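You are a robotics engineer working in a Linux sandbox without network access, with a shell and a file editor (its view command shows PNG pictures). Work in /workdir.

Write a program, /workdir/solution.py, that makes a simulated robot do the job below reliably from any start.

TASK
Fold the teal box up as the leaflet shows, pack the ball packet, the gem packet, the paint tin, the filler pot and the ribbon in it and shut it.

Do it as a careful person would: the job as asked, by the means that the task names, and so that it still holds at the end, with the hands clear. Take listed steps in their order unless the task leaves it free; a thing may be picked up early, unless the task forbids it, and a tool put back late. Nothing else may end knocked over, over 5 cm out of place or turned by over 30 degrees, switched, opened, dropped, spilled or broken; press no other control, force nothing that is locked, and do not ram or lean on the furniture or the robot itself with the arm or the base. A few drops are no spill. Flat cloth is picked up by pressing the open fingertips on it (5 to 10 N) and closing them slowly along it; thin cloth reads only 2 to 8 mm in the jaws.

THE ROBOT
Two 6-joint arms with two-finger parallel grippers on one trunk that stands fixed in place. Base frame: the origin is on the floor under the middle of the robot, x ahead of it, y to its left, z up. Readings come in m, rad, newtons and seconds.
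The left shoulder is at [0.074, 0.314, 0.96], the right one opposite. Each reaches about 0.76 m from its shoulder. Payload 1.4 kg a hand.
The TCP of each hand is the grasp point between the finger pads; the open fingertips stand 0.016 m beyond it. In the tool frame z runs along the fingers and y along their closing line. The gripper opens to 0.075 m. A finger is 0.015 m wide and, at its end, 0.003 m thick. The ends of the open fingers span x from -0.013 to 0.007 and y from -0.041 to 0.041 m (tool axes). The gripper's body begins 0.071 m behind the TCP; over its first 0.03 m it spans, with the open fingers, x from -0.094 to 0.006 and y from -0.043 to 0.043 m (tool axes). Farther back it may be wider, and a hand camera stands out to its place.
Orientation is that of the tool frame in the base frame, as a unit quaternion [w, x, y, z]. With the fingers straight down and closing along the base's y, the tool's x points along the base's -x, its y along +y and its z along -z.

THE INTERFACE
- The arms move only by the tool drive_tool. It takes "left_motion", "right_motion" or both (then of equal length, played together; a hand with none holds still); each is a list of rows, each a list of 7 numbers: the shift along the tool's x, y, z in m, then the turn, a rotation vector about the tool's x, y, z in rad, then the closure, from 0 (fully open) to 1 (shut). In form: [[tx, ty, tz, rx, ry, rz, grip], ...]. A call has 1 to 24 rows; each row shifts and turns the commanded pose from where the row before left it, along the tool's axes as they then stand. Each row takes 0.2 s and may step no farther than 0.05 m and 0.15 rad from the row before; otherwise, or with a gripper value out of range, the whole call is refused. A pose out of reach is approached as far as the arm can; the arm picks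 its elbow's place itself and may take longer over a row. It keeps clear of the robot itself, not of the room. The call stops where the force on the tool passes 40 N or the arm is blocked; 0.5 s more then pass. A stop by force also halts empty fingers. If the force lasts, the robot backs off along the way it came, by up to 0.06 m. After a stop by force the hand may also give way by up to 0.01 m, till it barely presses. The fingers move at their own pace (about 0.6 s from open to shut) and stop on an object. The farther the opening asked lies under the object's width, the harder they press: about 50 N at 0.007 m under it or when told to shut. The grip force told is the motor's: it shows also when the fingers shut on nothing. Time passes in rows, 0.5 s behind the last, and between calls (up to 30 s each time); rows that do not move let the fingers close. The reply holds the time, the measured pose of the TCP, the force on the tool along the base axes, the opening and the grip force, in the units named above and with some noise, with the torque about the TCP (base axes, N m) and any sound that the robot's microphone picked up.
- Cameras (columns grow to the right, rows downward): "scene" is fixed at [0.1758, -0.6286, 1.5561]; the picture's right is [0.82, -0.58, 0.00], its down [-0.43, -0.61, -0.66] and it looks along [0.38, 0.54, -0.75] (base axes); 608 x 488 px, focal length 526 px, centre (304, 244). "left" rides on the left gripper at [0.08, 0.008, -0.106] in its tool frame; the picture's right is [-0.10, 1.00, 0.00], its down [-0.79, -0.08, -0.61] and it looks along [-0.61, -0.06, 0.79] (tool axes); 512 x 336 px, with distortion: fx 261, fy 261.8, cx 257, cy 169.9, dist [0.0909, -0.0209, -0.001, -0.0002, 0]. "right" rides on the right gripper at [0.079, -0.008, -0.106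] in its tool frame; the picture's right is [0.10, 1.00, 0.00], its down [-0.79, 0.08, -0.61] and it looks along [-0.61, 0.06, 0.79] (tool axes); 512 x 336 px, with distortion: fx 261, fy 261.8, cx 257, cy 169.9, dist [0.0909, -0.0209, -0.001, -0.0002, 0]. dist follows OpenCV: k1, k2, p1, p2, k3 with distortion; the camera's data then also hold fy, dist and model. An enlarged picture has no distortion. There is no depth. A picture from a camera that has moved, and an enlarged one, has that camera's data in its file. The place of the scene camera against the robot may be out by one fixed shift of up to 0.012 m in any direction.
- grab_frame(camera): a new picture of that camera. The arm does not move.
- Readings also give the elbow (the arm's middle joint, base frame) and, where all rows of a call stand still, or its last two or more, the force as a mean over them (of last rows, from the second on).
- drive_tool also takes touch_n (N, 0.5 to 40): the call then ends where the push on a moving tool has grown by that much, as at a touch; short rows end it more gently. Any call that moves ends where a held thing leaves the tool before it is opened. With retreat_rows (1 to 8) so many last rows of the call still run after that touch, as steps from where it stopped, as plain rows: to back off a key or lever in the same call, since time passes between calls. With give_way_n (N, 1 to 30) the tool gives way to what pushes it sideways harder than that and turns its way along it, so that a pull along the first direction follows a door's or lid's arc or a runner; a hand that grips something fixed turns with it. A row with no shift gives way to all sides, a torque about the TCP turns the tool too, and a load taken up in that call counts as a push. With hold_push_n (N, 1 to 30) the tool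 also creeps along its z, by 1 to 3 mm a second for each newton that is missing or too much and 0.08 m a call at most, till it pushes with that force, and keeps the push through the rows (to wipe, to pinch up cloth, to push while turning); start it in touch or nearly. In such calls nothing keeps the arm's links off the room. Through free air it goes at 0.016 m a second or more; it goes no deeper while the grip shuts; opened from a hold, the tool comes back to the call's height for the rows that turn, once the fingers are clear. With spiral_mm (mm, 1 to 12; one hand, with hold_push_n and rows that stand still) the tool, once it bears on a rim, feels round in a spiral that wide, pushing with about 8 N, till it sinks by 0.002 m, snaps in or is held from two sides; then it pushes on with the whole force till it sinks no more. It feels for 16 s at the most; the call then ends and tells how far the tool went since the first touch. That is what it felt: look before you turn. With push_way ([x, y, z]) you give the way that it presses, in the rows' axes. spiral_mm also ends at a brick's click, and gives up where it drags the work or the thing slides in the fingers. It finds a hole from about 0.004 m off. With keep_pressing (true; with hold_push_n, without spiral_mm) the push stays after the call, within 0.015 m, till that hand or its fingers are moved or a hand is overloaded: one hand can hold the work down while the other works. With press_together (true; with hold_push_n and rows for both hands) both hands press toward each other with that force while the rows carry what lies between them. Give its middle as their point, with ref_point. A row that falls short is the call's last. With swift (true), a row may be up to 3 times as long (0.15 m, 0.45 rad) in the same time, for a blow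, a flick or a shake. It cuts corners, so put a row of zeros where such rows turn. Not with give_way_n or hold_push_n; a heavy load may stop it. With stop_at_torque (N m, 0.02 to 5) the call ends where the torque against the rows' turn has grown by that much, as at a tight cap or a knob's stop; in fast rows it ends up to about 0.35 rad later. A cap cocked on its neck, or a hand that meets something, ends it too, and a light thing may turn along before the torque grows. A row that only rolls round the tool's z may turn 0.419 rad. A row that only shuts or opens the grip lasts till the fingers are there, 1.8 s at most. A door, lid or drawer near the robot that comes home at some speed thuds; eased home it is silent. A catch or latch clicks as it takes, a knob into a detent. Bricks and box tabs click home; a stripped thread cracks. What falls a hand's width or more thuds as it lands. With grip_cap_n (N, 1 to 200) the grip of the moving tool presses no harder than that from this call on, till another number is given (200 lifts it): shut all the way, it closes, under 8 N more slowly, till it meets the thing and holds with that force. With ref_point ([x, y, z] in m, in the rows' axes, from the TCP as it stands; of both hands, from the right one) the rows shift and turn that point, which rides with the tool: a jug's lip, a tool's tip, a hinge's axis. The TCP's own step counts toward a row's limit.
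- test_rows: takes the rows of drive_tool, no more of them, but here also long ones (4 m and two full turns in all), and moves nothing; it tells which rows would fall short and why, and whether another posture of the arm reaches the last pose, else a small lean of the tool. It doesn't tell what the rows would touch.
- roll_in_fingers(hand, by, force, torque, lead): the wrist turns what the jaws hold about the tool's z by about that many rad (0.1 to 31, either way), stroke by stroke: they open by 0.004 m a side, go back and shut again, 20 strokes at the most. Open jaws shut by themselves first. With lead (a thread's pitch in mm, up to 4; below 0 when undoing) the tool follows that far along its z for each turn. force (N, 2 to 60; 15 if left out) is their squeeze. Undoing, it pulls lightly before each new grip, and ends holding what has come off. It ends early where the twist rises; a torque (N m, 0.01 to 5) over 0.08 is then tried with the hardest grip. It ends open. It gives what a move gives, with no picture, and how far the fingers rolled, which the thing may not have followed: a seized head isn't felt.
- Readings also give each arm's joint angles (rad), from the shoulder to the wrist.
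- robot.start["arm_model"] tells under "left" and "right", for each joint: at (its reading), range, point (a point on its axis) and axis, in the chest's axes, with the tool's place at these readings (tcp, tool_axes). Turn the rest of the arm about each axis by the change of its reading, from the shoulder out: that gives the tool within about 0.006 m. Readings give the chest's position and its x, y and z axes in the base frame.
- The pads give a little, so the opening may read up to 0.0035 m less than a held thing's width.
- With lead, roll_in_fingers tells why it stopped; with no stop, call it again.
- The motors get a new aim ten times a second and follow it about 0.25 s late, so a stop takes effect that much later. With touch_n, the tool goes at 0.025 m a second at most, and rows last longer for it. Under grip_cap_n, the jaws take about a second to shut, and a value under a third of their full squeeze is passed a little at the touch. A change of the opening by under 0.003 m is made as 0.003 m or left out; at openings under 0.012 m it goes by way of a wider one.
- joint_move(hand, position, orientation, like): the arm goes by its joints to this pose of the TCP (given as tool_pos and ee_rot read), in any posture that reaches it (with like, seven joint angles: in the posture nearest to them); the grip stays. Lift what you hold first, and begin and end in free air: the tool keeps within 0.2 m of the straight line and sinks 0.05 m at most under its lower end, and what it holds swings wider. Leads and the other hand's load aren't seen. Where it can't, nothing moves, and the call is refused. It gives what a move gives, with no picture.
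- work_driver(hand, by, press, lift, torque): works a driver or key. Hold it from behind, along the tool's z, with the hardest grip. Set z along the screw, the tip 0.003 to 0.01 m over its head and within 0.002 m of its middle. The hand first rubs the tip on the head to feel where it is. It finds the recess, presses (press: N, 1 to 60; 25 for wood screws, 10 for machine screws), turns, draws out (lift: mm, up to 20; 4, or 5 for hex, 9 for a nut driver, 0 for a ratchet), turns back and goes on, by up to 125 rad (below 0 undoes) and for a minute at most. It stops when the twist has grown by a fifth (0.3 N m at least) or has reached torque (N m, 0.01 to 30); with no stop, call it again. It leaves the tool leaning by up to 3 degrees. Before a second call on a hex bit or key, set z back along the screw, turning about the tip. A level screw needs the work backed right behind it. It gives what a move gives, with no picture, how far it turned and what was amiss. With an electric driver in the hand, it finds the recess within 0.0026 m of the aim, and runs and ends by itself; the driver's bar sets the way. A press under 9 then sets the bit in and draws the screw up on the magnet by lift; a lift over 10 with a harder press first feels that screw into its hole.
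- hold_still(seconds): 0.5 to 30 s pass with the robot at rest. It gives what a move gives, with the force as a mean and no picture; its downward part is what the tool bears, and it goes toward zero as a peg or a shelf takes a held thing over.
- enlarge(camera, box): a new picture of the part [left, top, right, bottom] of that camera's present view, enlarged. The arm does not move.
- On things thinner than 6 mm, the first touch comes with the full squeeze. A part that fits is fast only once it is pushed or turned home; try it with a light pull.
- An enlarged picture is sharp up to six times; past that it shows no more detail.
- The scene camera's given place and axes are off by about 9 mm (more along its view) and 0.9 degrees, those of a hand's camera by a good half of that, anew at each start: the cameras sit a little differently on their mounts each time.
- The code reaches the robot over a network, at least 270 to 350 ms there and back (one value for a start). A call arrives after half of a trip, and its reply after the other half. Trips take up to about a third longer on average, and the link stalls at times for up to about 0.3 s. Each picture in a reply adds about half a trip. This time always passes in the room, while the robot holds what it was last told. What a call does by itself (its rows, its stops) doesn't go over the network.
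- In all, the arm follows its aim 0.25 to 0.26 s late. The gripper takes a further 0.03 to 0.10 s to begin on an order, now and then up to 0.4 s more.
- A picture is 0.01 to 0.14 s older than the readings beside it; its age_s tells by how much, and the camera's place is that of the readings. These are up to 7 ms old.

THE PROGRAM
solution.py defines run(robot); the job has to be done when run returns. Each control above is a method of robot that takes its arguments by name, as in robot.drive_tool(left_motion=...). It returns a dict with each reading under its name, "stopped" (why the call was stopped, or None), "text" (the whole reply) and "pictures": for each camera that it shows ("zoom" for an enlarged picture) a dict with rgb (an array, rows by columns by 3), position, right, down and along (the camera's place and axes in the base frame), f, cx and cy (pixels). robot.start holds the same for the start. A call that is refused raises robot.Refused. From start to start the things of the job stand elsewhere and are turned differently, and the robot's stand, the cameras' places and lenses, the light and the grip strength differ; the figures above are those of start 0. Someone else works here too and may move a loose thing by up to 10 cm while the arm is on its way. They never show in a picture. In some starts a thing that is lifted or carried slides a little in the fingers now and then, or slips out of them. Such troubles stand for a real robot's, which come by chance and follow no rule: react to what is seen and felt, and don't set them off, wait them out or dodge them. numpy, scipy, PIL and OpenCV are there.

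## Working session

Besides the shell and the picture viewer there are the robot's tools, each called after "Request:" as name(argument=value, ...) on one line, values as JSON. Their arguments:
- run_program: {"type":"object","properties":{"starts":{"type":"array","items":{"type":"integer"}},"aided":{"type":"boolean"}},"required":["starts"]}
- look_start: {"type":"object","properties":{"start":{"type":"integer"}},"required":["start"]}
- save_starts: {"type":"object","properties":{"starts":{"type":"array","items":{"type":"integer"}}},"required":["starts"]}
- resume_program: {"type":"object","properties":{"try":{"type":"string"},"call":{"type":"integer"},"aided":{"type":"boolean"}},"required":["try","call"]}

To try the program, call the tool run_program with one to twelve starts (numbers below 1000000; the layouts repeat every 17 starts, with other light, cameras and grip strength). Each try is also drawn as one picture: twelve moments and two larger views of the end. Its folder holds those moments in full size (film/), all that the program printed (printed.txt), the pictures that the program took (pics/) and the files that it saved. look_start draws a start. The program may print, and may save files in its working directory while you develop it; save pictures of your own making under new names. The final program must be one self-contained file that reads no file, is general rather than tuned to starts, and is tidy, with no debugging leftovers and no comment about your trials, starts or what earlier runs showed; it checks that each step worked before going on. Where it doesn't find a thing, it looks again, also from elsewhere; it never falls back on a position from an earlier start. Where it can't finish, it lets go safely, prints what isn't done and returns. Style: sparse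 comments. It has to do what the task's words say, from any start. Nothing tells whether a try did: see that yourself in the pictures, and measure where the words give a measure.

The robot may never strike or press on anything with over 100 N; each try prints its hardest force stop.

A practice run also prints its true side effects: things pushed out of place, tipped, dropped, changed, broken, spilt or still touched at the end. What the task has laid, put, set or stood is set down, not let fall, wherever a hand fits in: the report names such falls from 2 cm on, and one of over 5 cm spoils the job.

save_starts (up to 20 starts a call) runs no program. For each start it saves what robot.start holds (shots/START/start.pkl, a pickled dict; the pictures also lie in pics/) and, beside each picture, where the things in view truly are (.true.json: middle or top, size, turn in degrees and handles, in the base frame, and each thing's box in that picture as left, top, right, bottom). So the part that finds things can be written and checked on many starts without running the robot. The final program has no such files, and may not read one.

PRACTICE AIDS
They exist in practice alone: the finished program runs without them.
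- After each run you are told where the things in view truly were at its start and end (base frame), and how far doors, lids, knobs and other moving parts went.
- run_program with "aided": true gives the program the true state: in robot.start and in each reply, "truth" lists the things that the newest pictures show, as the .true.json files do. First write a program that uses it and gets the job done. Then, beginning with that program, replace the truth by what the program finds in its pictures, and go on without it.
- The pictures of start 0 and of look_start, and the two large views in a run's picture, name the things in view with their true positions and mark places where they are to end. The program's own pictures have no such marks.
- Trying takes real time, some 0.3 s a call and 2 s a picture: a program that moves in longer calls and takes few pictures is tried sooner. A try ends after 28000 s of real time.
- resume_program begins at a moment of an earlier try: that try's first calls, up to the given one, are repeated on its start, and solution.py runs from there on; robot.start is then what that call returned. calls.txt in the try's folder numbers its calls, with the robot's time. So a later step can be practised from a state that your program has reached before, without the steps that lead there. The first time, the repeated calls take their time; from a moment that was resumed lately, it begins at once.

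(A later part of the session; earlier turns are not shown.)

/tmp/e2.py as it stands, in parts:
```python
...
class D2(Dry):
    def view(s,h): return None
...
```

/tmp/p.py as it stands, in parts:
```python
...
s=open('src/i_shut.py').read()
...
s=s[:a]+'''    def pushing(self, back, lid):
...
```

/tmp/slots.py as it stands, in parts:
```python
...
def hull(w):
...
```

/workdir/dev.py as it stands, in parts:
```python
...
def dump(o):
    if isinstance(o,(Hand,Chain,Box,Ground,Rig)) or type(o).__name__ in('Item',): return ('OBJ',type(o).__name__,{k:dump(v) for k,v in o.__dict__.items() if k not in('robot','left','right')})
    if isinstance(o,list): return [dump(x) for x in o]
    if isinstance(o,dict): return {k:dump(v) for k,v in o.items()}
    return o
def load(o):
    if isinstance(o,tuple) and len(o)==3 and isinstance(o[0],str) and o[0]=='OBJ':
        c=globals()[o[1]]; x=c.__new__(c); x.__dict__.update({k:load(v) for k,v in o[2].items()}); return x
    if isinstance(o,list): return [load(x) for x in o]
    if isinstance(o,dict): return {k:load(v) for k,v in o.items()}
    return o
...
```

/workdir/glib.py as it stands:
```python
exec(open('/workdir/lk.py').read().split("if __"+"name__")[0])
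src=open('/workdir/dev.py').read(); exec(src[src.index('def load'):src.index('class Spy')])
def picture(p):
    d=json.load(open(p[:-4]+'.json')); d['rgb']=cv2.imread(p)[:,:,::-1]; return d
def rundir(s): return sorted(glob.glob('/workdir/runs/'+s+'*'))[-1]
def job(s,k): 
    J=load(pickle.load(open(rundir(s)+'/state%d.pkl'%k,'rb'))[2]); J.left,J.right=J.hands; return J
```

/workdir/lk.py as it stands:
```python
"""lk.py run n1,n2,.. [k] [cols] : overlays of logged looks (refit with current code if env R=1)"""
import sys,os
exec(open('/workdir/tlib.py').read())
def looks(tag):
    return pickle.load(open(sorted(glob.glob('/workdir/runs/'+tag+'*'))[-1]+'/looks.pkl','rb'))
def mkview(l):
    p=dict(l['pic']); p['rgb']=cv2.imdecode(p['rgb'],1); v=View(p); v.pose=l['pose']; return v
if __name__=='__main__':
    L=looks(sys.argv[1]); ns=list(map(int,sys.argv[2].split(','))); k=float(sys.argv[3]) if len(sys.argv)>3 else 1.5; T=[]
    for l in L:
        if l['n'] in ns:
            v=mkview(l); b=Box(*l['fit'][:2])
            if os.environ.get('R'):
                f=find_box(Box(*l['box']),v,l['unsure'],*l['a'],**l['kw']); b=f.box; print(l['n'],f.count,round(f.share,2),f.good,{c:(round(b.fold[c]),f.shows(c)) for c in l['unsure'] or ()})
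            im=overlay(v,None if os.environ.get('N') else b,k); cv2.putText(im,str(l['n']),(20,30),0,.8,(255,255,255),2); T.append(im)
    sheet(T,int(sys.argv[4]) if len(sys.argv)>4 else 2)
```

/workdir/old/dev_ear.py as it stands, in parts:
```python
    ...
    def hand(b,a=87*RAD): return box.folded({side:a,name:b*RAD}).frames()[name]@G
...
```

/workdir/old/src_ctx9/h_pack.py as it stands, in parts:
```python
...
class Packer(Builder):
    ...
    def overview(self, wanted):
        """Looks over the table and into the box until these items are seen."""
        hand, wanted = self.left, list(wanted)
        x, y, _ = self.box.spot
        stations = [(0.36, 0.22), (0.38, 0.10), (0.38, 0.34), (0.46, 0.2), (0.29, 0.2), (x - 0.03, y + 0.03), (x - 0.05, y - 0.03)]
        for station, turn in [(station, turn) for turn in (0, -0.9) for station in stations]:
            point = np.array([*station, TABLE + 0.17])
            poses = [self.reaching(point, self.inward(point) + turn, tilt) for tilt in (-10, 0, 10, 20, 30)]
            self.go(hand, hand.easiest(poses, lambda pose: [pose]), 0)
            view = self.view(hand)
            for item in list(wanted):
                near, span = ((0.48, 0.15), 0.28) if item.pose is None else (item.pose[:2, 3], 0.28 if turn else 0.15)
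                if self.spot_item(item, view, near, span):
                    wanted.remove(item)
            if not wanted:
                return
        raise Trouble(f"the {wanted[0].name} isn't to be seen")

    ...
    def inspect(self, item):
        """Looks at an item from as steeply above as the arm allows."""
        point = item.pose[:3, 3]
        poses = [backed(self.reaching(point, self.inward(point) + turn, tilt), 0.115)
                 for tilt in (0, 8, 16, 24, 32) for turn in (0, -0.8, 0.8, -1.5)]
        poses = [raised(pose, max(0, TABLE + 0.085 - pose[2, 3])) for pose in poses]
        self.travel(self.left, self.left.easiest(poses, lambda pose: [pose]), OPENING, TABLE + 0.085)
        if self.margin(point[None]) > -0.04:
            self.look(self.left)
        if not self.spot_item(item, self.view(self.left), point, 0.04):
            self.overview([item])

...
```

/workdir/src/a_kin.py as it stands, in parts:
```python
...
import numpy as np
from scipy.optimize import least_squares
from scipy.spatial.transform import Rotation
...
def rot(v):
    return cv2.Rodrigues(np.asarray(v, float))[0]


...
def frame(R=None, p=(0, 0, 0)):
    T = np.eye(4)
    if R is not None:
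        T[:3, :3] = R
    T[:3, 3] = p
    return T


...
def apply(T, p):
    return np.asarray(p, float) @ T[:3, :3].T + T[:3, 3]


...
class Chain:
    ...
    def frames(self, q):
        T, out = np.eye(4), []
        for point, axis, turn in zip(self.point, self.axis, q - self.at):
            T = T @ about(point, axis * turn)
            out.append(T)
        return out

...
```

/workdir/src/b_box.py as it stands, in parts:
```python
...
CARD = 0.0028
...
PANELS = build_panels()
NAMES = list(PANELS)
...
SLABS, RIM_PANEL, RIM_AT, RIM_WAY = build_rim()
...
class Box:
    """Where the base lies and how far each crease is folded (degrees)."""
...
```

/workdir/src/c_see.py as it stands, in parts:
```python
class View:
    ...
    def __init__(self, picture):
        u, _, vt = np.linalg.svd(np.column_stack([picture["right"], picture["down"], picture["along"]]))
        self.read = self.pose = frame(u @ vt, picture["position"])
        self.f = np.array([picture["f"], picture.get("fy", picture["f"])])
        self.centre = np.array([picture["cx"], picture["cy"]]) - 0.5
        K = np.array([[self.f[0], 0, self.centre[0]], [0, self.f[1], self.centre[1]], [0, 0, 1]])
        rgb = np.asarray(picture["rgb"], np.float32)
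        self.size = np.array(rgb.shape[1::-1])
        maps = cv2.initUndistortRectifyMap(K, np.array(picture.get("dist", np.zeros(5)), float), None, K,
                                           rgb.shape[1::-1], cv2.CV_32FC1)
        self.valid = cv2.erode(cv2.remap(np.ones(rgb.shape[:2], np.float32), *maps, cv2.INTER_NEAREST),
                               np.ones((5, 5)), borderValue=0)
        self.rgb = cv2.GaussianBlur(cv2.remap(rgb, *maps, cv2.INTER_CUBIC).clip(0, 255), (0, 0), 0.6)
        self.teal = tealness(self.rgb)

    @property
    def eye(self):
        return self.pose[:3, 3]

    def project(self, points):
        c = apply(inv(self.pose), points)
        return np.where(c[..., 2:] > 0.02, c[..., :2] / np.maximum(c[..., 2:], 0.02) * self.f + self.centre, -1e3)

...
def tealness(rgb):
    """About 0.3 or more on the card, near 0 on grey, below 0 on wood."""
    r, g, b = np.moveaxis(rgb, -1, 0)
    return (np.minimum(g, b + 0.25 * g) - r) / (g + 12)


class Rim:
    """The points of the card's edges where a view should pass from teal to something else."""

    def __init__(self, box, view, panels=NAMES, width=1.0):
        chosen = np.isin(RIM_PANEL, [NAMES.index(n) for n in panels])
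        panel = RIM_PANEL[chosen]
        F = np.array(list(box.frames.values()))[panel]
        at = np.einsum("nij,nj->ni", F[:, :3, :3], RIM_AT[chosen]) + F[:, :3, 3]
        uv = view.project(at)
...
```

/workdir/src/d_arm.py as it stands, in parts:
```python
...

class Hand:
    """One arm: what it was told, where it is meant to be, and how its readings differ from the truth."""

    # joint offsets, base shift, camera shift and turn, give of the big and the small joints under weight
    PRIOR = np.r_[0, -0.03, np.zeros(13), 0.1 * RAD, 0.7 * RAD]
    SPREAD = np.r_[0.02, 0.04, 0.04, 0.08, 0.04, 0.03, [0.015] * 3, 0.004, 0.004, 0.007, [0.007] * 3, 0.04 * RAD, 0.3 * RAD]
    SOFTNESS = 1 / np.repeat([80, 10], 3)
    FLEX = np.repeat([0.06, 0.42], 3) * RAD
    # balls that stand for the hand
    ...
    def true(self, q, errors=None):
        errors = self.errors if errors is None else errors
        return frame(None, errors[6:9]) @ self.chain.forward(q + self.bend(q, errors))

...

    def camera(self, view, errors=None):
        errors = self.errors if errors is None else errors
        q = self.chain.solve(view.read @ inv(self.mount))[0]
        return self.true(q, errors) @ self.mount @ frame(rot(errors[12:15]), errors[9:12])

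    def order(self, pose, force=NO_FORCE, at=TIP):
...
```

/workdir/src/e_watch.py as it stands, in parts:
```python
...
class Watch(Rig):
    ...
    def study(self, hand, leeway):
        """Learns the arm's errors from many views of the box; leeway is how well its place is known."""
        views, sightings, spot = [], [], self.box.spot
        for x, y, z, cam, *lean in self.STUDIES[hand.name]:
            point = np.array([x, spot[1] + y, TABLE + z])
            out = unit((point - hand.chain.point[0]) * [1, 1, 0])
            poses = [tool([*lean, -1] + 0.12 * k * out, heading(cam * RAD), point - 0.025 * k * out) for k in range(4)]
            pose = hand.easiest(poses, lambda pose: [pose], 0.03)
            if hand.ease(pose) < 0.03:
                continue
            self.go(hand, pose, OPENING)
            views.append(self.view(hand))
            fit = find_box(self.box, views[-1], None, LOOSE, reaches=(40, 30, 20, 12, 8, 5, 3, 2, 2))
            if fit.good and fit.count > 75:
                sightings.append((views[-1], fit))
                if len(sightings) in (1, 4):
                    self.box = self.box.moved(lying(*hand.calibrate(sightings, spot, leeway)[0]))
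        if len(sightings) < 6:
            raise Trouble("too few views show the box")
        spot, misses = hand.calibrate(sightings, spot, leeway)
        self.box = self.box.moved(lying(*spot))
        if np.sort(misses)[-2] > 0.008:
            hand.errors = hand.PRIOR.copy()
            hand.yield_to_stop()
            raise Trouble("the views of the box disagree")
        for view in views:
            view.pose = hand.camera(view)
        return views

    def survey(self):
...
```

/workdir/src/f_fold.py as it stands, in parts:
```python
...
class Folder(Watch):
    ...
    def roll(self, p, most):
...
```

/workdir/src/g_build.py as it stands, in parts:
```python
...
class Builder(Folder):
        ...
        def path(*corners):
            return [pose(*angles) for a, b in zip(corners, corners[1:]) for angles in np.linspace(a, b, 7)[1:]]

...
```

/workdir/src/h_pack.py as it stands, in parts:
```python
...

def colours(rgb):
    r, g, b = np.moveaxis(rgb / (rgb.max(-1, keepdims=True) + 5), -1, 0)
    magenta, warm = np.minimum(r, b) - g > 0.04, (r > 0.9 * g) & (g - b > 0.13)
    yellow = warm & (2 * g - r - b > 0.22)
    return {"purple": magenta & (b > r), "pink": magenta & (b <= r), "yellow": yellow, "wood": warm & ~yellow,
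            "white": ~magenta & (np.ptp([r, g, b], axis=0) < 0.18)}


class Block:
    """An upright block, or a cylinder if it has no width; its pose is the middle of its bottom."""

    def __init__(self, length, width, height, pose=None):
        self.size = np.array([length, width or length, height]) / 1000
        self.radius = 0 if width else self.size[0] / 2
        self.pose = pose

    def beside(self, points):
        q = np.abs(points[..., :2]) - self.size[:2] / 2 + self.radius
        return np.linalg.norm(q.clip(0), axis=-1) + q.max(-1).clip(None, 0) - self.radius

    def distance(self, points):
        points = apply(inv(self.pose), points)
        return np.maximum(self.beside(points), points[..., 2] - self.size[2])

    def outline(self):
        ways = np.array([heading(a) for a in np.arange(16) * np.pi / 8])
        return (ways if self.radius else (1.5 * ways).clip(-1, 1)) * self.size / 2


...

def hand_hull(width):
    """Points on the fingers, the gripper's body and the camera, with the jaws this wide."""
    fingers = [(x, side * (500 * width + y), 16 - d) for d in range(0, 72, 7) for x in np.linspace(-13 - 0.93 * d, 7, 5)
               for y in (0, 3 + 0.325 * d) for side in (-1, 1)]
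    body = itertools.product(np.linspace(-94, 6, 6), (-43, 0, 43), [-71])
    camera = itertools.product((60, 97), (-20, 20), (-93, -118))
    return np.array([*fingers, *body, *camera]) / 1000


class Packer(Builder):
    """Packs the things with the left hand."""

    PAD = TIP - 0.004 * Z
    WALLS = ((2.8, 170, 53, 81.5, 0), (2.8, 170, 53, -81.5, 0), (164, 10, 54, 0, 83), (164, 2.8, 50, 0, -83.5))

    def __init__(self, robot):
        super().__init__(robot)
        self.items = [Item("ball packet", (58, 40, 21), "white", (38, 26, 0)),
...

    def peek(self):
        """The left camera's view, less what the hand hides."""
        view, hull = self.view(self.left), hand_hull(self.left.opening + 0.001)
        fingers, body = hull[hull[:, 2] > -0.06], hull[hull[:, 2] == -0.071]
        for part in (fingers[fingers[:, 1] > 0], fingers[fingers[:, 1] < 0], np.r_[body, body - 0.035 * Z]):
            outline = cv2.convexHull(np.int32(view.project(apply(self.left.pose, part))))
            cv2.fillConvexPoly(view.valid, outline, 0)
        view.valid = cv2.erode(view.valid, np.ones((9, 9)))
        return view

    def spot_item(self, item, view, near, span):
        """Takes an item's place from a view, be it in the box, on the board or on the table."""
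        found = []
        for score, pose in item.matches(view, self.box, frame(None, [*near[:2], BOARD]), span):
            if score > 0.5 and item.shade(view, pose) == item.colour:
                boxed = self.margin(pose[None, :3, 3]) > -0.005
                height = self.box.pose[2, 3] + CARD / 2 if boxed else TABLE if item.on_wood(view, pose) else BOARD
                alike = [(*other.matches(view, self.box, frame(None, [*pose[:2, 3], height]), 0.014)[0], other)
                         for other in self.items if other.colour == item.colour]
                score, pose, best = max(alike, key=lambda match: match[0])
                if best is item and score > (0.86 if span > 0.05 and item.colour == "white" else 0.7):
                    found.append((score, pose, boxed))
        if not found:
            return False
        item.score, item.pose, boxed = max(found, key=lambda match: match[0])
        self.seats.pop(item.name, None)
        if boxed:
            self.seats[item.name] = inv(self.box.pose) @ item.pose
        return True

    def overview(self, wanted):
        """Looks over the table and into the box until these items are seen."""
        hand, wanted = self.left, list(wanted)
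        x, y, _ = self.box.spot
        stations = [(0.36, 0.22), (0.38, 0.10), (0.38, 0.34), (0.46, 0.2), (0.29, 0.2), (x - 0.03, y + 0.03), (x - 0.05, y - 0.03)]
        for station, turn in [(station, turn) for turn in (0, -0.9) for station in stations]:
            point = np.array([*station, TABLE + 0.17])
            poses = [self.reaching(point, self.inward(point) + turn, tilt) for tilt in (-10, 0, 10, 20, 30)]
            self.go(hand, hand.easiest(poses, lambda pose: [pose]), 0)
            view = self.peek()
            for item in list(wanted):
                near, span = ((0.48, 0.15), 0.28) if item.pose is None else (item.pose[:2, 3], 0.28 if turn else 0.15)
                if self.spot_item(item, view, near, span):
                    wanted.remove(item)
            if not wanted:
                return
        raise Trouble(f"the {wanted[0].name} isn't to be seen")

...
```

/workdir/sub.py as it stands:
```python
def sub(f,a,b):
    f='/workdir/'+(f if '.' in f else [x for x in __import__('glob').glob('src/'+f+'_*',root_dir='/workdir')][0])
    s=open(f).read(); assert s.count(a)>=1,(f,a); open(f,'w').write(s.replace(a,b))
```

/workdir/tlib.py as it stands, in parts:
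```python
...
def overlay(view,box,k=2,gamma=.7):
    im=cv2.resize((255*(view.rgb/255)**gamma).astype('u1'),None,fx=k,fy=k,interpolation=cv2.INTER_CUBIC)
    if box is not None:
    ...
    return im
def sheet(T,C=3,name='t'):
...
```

```bash
cd /workdir && cat > /tmp/new.py <<'E'
from scipy.optimize import differential_evolution
OUTLINES = [RIM_AT[RIM_PANEL == i][np.arange((RIM_PANEL == i).sum()) % 6 < 2] for i in range(len(NAMES))]
OUTLINES = [np.array([(*(a + (b - a) * s), z) for a, b in zip(o, np.roll(o, -1, 0)) for s in np.arange(0, 1, 0.02 / np.linalg.norm(b - a)) for z in (-CARD / 2, CARD / 2)]) for *_, o in PANELS.values()]
def prep(v):
    worth = np.where(v.teal > 0.18, 1, np.where(colours(v.rgb)["wood"], -1, -0.2)) * v.valid
    v.worth = cv2.resize(np.float32(worth), None, fx=0.5, fy=0.5, interpolation=cv2.INTER_AREA)
    return v
def silhouette(box, view):
    mask = np.zeros(view.worth.shape, np.uint8)
    for T, outline in zip(box.frames.values(), OUTLINES):
        uv = view.project(apply(T, outline))
        uv = uv[uv[:, 0] != -1e3]
        if len(uv):
            cv2.fillConvexPoly(mask, cv2.convexHull(np.int32(8 * uv - 4)), 1, shift=4)
    return mask
def cover(box, view):
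    return view.worth[silhouette(box, view) > 0].sum()
def stray(box, view):
    mask = silhouette(box, view); k=np.ones((3, 3))
    _, blobs = cv2.connectedComponents(cv2.erode(np.uint8(view.worth > 0.5), k))
    card = np.isin(blobs, blobs[mask > 0]) & (blobs > 0)
    return (card & (cv2.dilate(mask, k) == 0)).sum() , ((view.worth < -0.7) & (cv2.erode(mask, np.ones((5,5))) > 0)).sum(), (mask*(view.worth!=0)).sum()
E
cat > /tmp/s1.py <<'E'
exec(open('/workdir/glib.py').read()); exec(open('/tmp/new.py').read())
S=pickle.load(open('/tmp/set.pkl','rb')); R=[]
for l in S:
    if l['cam']=='scene' or not l['fit'][4]: continue
    v=prep(mkview(l)); b=Box(*l['fit'][:2]); err=max([abs(b.fold[c]-t) for c,t in l['now'].items()]+[0]); w=max(l['now'],key=lambda c:abs(b.fold[c]-l['now'][c])) if l['now'] else ''
    R.append((l['run'][9:],l['n'],*stray(b,v),err,w))
pickle.dump(R,open('/tmp/R.pkl','wb'))
A=np.array([r[2:6] for r in R],float); s=(A[:,0]+A[:,1])/A[:,2]
print(len(R),np.percentile(s[A[:,3]<5],[50,75,90,95,98,99,100])*100)
for i in np.argsort(-s)[:30]: print(R[i][:5],round(R[i][5]),R[i][6],'%.1f%%'%(s[i]*100))
print('big err')
for i in np.argsort(-A[:,3])[:16]: print(R[i][:5],round(R[i][5]),R[i][6],'%.1f%%'%(s[i]*100))
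E
python3 /tmp/s1.py | sed 's/np.int64//g;s/np.uint64//g'
```

```text
1032 [ 0.5  1.4  2.3  3.3  6.1  8.7 66.7]
('22', 834, (6460), (168), (6854)) 41 lid 96.7%
('22', 869, (5331), (70), (5633)) 5 top 95.9%
('22', 842, (3735), (72), (5705)) 1 top 66.7%
('23', 742, (1404), (278), (9545)) 50 lid 17.6%
('22', 299, (584), (87), (4356)) 4 top 15.4%
('19', 459, (0), (1972), (14104)) 1 far wing 14.0%
('29', 451, (0), (1774), (14267)) 1 near back ear 12.4%
('19', 439, (0), (1924), (15769)) 1 top 12.2%
('19', 461, (0), (1652), (15301)) 1 top 10.8%
('29', 434, (0), (1644), (16242)) 1 top 10.1%
('19', 411, (0), (1049), (12007)) 2 lid 8.7%
('26', 472, (0), (1233), (14243)) 2 far back ear 8.7%
('19', 737, (265), (219), (5870)) 3 near wing 8.2%
('22', 747, (321), (165), (6164)) 2 flap 7.9%
('19', 153, (0), (853), (12417)) 9 far front ear 6.9%
('26', 434, (0), (1089), (15893)) 2 far back ear 6.9%
('22', 313, (406), (155), (8381)) 2 far 6.7%
('22', 312, (410), (150), (8383)) 2 far 6.7%
('31', 478, (0), (997), (15156)) 3 near 6.6%
('26', 451, (0), (1055), (16071)) 2 far back ear 6.6%
('29', 157, (0), (796), (12714)) 7 far front ear 6.3%
('29', 453, (0), (981), (15998)) 1 top 6.1%
('19', 185, (0), (879), (14812)) 8 far back ear 5.9%
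('29', 406, (0), (751), (12740)) 1 far 5.9%
('19', 562, (0), (582), (10014)) 3 flap 5.8%
('26', 145, (4), (689), (12120)) 9 far front ear 5.7%
('22', 810, (213), (151), (6372)) 14 flap 5.7%
('31', 461, (0), (793), (13935)) 3 near 5.7%
('33', 788, (188), (154), (6070)) 4 near wing 5.6%
('20', 143, (0), (550), (10199)) 10 far front ear 5.4%
big err
('22', 894, (63), (114), (5641)) 89 flap 3.1%
('23', 742, (1404), (278), (9545)) 50 lid 17.6%
('22', 834, (6460), (168), (6854)) 41 lid 96.7%
('18', 867, (0), (417), (8692)) 33 lid 4.8%
('19', 781, (0), (66), (4052)) 24 flap 1.6%
('19', 784, (0), (92), (5886)) 24 flap 1.6%
('20', 839, (0), (12), (4586)) 15 far wing 0.3%
('22', 810, (213), (151), (6372)) 14 flap 5.7%
('22', 807, (0), (148), (6651)) 14 flap 2.2%
('28', 186, (0), (76), (15463)) 12 far back ear 0.5%
('28', 129, (0), (126), (15227)) 11 far back ear 0.8%
('28', 116, (0), (124), (15190)) 11 far back ear 0.8%
('28', 86, (0), (111), (14649)) 11 far back ear 0.8%
('28', 84, (0), (205), (14373)) 11 far back ear 1.4%
('28', 75, (13), (209), (13196)) 11 far back ear 1.7%
('28', 73, (15), (210), (12495)) 11 far back ear 1.8%
```

```bash
cd /workdir && cat > /tmp/s2.py <<'E'
exec(open('/workdir/glib.py').read()); exec(open('/tmp/new.py').read())
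S=pickle.load(open('/tmp/set.pkl','rb')); T=[]
for r,n in (('19',459),('22',299),('18',867),('22',894),('19',737),('22',313)):
    l=[l for l in S if l['run'][9:]==r and l['n']==n][0]; v=prep(mkview(l)); b=Box(*l['fit'][:2])
    im=overlay(v,b,1); m=cv2.resize(silhouette(b,v),None,fx=2,fy=2,interpolation=0); w=cv2.resize(v.worth,None,fx=2,fy=2,interpolation=0)
    im[(m>0)&(w<-.7)]=(255,0,255); im[(m==0)&(w>.5)]=(0,0,255); T.append(im)
sheet(T,2)
E
python3 /tmp/s2.py
```

```text
(no output)
```

View /workdir/pics/t.png

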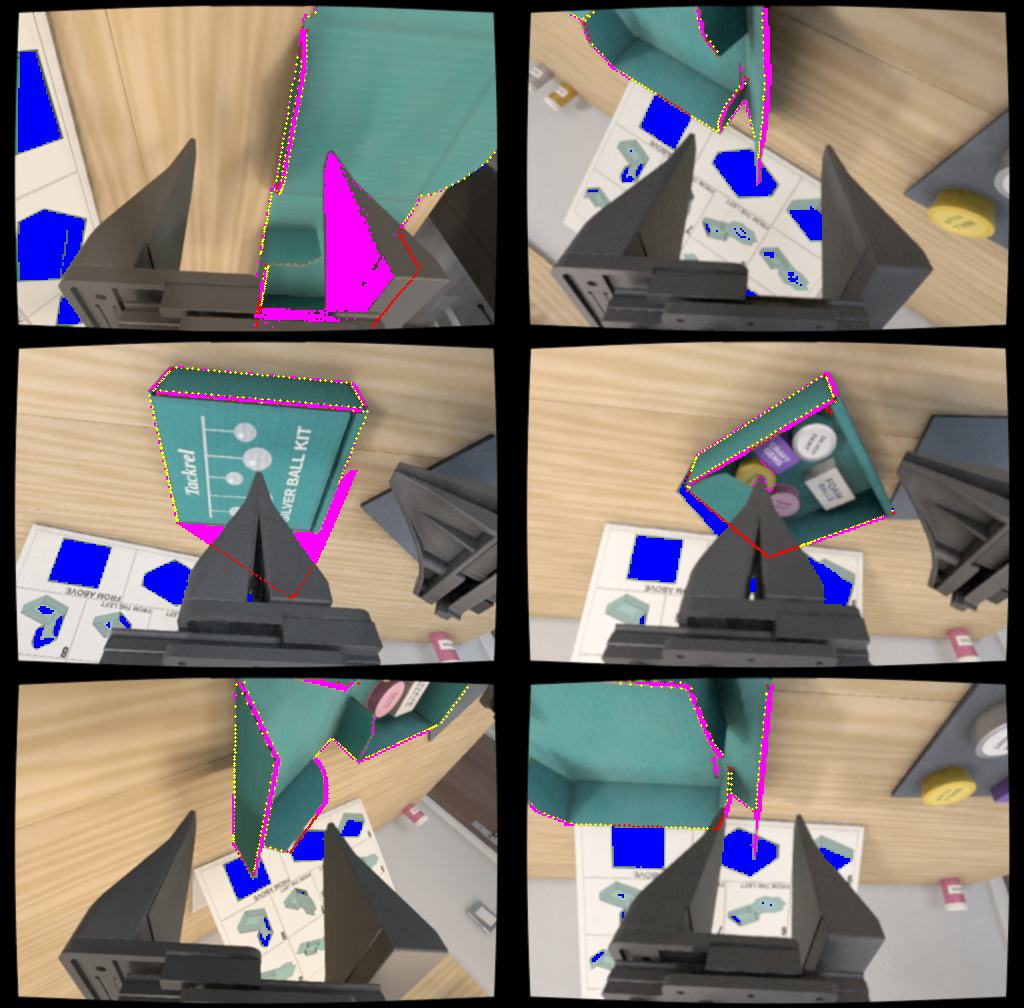

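```bash
cd /workdir && cp -r src old/src_074b && cat > /tmp/p1.py <<'E'
import sys; sys.path.insert(0,'/workdir')
from sub import sub
import re
sub('a','from scipy.optimize import least_squares','from scipy.optimize import differential_evolution, least_squares')
s=open('/workdir/src/h_pack.py').read()
a=s.index('def colours(rgb)'); b=s.index('class Block:'); col=s[a:b]; s=s[:a]+s[b:]
a=s.index('def hand_hull'); b=s.index('class Packer'); hull=s[a:b]; s=s[:a]+s[b:]
a=s.index('    def peek(self)'); b=s.index('    def spot_item'); s=s[:a]+s[b:]
s=s.replace('self.peek()','self.view(hand)').replace('''        if not self.spot_item(item, self.view(hand), point, 0.04):''','''        if not self.spot_item(item, self.view(self.left), point, 0.04):''')
open('/workdir/src/h_pack.py','w').write(s)
sub('c','class Rim:',col+'class Rim:')
sub('d','class Hand:',hull+'class Hand:')
sub('c','''        self.teal = tealness(self.rgb)
''','''        self.teal = tealness(self.rgb)
        self.odds = np.where(self.teal > 0.18, 1, np.where(colours(self.rgb)["wood"], -1, -0.2))

    def hide(self, parts):
        """Leaves out what these convex things cover."""
        for points in parts:
            cv2.fillConvexPoly(self.valid, cv2.convexHull(np.int32(self.project(points))), 0)
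        self.valid = cv2.erode(self.valid, np.ones((7, 7)))
''')
sub('d','''        view.pose = hand.camera(view)
        return view
''','''        hull = hand_hull(hand.opening + 0.001)
        fingers, body = hull[hull[:, 2] > -0.06], hull[hull[:, 2] == -0.071]
        parts = fingers[fingers[:, 1] > 0], fingers[fingers[:, 1] < 0], np.r_[body, body - 0.035 * Z]
        view.pose = hand.lens(hand.errors)
        view.hide(parts)
        view.pose = hand.camera(view)
        return view
''')
sub('d','''        return self.true(q, errors) @ self.mount @ frame(rot(errors[12:15]), errors[9:12])
''','''        return self.true(q, errors) @ self.lens(errors)
''')
sub('d','''    def camera(self, view, errors=None):''','''    def lens(self, errors):
        return self.mount @ frame(rot(errors[12:15]), errors[9:12])

    def camera(self, view, errors=None):''')
E
python3 /tmp/p1.py; grep -n "peek\|view(hand)" src/*.py; python3 - <<'E'
import pickle,glob
S=pickle.load(open('/tmp/set.pkl','rb')); C={}
for l in S:
    if l['cam']=='scene': continue
    if l['run'] not in C: C[l['run']]=pickle.load(open('/workdir/runs/'+l['run']+'/calls.pkl','rb'))
    k=l['cam']+'_gripper_width'; l['w']=([r[k] for n,_,_,r in C[l['run']] if n<=l['n'] and k in r] or [.075])[-1]
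pickle.dump(S,open('/tmp/set.pkl','wb'))
E
```

```text
src/e_watch.py:84:        view, fits = self.view(hand), []
src/e_watch.py:152:            views.append(self.view(hand))
src/h_pack.py:154:            view = self.view(hand)
src/h_pack.py:234:            if not self.spot_item(item, self.view(hand), seen[:3, 3], 0.03):
```

```bash
cd /workdir && python3 -c "
from sub import sub
sub('c','''best = differential_evolution(misfit, list(unsure.values()), \"rand1bin\", 20, 10, 0, seed=0, polish=False).x''','''best = differential_evolution(misfit, list(unsure.values()), maxiter=14, popsize=12, tol=0, seed=0, polish=False).x''')"; time python3 /tmp/s3.py a "l['unsure'] and not (l['run'][-2:]=='23' and l['n']>755)"
```

```text
start17 146 LOST 65 0.76 {'far': '10/21 d5.9?'} 
start18 444 WRONG 134 0.89 {'back': '0/22 d1.0', 'far wing': '9/12 d2.7'} 
start18 453 WRONG 170 0.97 {'back': '-0/22 d0.8', 'far wing': '10/12 d1.2'} 
start18 589 WRONG 129 0.90 {'flap': '13/18 d1.9'} 
start18 815 WRONG 102 0.82 {'back': '17/1 d1.5', 'lid': '19/-1 d2.2', 'flap': '49/64 d2.3'} 
start18 818 WRONG 219 0.78 {'back': '30/1 d0.7', 'lid': '-1/-1 d0.8', 'flap': '61/64 d1.0'} 
start18 850 LOST 59 0.66 {'lid': '81/85 d1.6'} 
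start18 867 WRONG 148 0.78 {'lid': '80/92 d1.1'} 
start19 130 LOST 172 0.97 {'far': '11/18 d3.7?'} 
start19 732 WRONG 131 0.96 {'back': '19/1 d0.8', 'lid': '3/-1 d1.2', 'flap': '64/60 d1.1'} 
start19 735 WRONG 248 0.84 {'back': '23/1 d0.7', 'lid': '-1/-1 d0.8', 'flap': '60/60 d0.5'} 
start19 781 WRONG 153 0.85 {'back': '83/87 d1.3', 'lid': '89/85 d1.3', 'flap': '68/92 d1.1'} 
start20 442 WRONG 172 0.94 {'back': '1/20 d0.9', 'far wing': '18/18 d1.5'} 
start20 774 WRONG 102 0.77 {'back': '20/2 d1.4', 'lid': '17/-0 d2.1', 'flap': '47/62 d2.4'} 
start20 777 WRONG 226 0.76 {'back': '30/2 d0.7', 'lid': '-0/-0 d0.8', 'flap': '60/62 d0.9'} 
start20 824 WRONG 121 0.74 {'back': '53/41 d2.8', 'lid': '15/25 d2.8', 'flap': '93/71 d2.8'} off
start20 829 WRONG 85 0.69 {'back': '60/41 d1.0', 'lid': '6/25 d1.2', 'flap': '90/71 d2.1'} off
start20 834 WRONG 122 0.76 {'back': '54/41 d2.9', 'lid': '14/25 d2.8', 'flap': '92/71 d2.7'} off
start20 839 WRONG 131 0.77 {'back': '51/41 d2.6', 'lid': '17/25 d2.5', 'flap': '89/71 d2.7'} off
start22 312 LOST 77 0.61 {'front': '45/40 d1.3?', 'top': '70/52 d2.5?'} 
start22 539 LOST 132 0.88 {'flap': '14/18 d3.3?'} 
start22 757 WRONG 114 0.86 {'back': '19/1 d0.9', 'lid': '5/-0 d1.2', 'flap': '64/61 d1.2'} 
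start22 760 WRONG 245 0.82 {'back': '24/1 d0.7', 'lid': '-1/-0 d0.8', 'flap': '61/61 d0.7'} 
start22 894 WRONG 128 0.70 {'lid': '90/56 d2.0'} off
start23 705 WRONG 195 0.70 {'back': '30/1 d0.7', 'lid': '-0/-0 d0.8', 'flap': '59/62 d1.1'} 
start25 127 LOST 163 0.98 {'far': '10/16 d3.8?'} 
start25 442 WRONG 165 0.87 {'back': '0/27 d0.9', 'far wing': '6/8 d1.2'} 
start25 763 WRONG 111 0.91 {'back': '22/1 d1.0', 'lid': '-0/-0 d1.4', 'flap': '71/61 d2.6'} 
start25 766 WRONG 259 0.84 {'back': '23/1 d0.7', 'lid': '-1/-0 d0.8', 'flap': '61/61 d0.6'} 
start25 796 LOST 46 0.61 {'lid': '80/82 d1.5?'} 
start26 803 WRONG 128 0.92 {'back': '18/1 d0.8', 'lid': '3/-1 d1.2', 'flap': '65/62 d1.0'} 
start26 806 WRONG 258 0.85 {'back': '21/1 d0.7', 'lid': '-1/-1 d0.8', 'flap': '62/62 d0.6'} 
start28 150 LOST 56 0.82 {'near': '82/81 d0.8'} 
start28 422 WRONG 149 0.90 {'back': '-0/26 d0.9', 'far wing': '7/8 d1.2'} 
start28 764 WRONG 227 0.83 {'back': '28/0 d0.7', 'lid': '-1/-0 d0.8', 'flap': '62/62 d0.7'} 
start28 810 WRONG 62 0.97 {'lid': '89/95 d1.7'} 
start29 120 WRONG 64 0.86 {'far': '14/6 d2.9'} 
start29 157 LOST 114 0.84 {'far': '85/85 d0.5'} 
start29 725 WRONG 109 0.91 {'back': '18/1 d0.9', 'lid': '4/-0 d1.2', 'flap': '65/61 d1.1'} 
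start29 728 WRONG 226 0.80 {'back': '22/1 d0.7', 'lid': '-1/-0 d0.8', 'flap': '61/61 d0.6'} 
start31 211 LOST 123 0.69 {'near': '80/74 d6.9?', 'near back ear': '88/88 d0.5'} 
start31 250 LOST 230 0.86 {'near': '72/72 d0.4', 'near front ear': '86/77 d4.4?'} 
start31 438 WRONG 136 0.80 {'back': '1/27 d1.0', 'far wing': '20/20 d1.9'} 
start31 752 WRONG 109 0.85 {'back': '20/1 d1.7', 'lid': '10/-0 d2.8', 'flap': '59/62 d2.7'} 
start31 755 WRONG 242 0.82 {'back': '27/1 d0.7', 'lid': '-1/-0 d0.7', 'flap': '61/62 d0.7'} 
start33 281 LOST 213 0.80 {'near': '71/71 d0.4', 'near front ear': '81/77 d2.7?'} 
start33 484 WRONG 148 0.84 {'back': '-0/30 d0.9', 'far wing': '13/14 d1.3'} 
start33 783 WRONG 131 0.90 {'back': '19/0 d0.8', 'lid': '4/-0 d1.2', 'flap': '65/62 d1.1'} 
start33 786 WRONG 246 0.82 {'back': '22/0 d0.7', 'lid': '-0/-0 d0.8', 'flap': '61/62 d0.7'} 
back                     n 22 old ok  11 wrong  0 | new ok  11 wrong  0 | right angle  11  0.5s
back,lid,flap            n 27 old ok   0 wrong 13 | new ok   0 wrong 21 | right angle   0  1.2s
back,lid,flap (off)      n  4 old ok   1 wrong  0 | new ok   0 wrong  4 | right angle   0  3.6s
back,w                   n 35 old ok   4 wrong  7 | new ok   6 wrong  7 | right angle   9  0.7s
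flap                     n 23 old ok  22 wrong  0 | new ok  21 wrong  1 | right angle  22  0.3s
front                    n  4 old ok   2 wrong  0 | new ok   2 wrong  0 | right angle   2  1.3s
front,top                n 60 old ok  22 wrong  0 | new ok  22 wrong  0 | right angle  46  0.8s
front,top (off)          n  4 old ok   0 wrong  0 | new ok   0 wrong  0 | right angle   1  3.3s
lid                      n 19 old ok  14 wrong  2 | new ok  14 wrong  2 | right angle  17  0.7s
lid (off)                n  6 old ok   0 wrong  3 | new ok   0 wrong  1 | right angle   1  2.0s
side                     n 69 old ok  64 wrong  0 | new ok  58 wrong  1 | right angle  61  0.4s
side,be                  n 22 old ok  22 wrong  0 | new ok  21 wrong  0 | right angle  21  1.0s
side,fe                  n 26 old ok  22 wrong  0 | new ok  23 wrong  0 | right angle  25  1.0s
w                        n 57 old ok  53 wrong  0 | new ok  53 wrong  0 | right angle  55  0.3s
real	2m59.009s
user	4m30.537s
sys	0m0.687s
```

```bash
cd /workdir && python3 - <<'E'
import pickle
S=pickle.load(open('/tmp/set.pkl','rb'))
l=[l for l in S if l['run']=='074_start22' and l['n']==760][0]
for k in ('teal box','teal box lid','teal box lid flap','teal box right lid wing'): print(l['truth'].get(k))
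E
cat > /tmp/s4.py <<'E'
exec(open('/tmp/s3.py').read().split("if __name__")[0])
R={(S[r['i']]['run'][9:],S[r['i']]['n']):r for r in pickle.load(open('/tmp/R_%s.pkl'%sys.argv[1],'rb'))}; T=[]
for a in sys.argv[2:]:
    k,n=a.split(':'); r=R[k,int(n)]; l=S[r['i']]; v=handview(l); im=overlay(v,Box(r['pose'],r['fold']),1); im[v.valid<.5]//=2; cv2.putText(im,a,(20,30),0,.7,(255,255,255),2); T.append(im)
sheet(T,3)
E
python3 /tmp/s4.py a 17:146 18:850 18:867 22:312 25:796 28:150 29:157 31:211 19:284
```

```text
{'name': 'teal box', 'centre': [0.379, -0.049, 0.741], 'size': [0.163, 0.173, 0.003], 'yaw': -179.0, 'tilt': 0, 'foot_top_z': [0.74, 0.743]}
{'name': 'teal box lid', 'centre': [0.384, -0.26, 0.795], 'moves': 'turns', 'axis': [-1.0, -0.02, 0.0], 'pivot': [0.382, -0.185, 0.763], 'now': -0.5, 'shut_open': [90.0, 0.0]}
{'name': 'teal box lid flap', 'centre': [0.386, -0.337, 0.848], 'handles': [[0.386, -0.339, 0.863]], 'moves': 'turns', 'axis': [-1.0, -0.02, 0.0], 'pivot': [0.386, -0.335, 0.826], 'now': 60.9, 'shut_open': [90.0, 0.0]}
{'name': 'teal box right lid wing', 'centre': [0.308, -0.257, 0.815], 'handles': [[0.309, -0.262, 0.835]], 'moves': 'turns', 'axis': [-0.02, 0.92, -0.39], 'pivot': [0.307, -0.262, 0.795], 'now': 93.8, 'shut_open': [90.0, 0.0]}
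```

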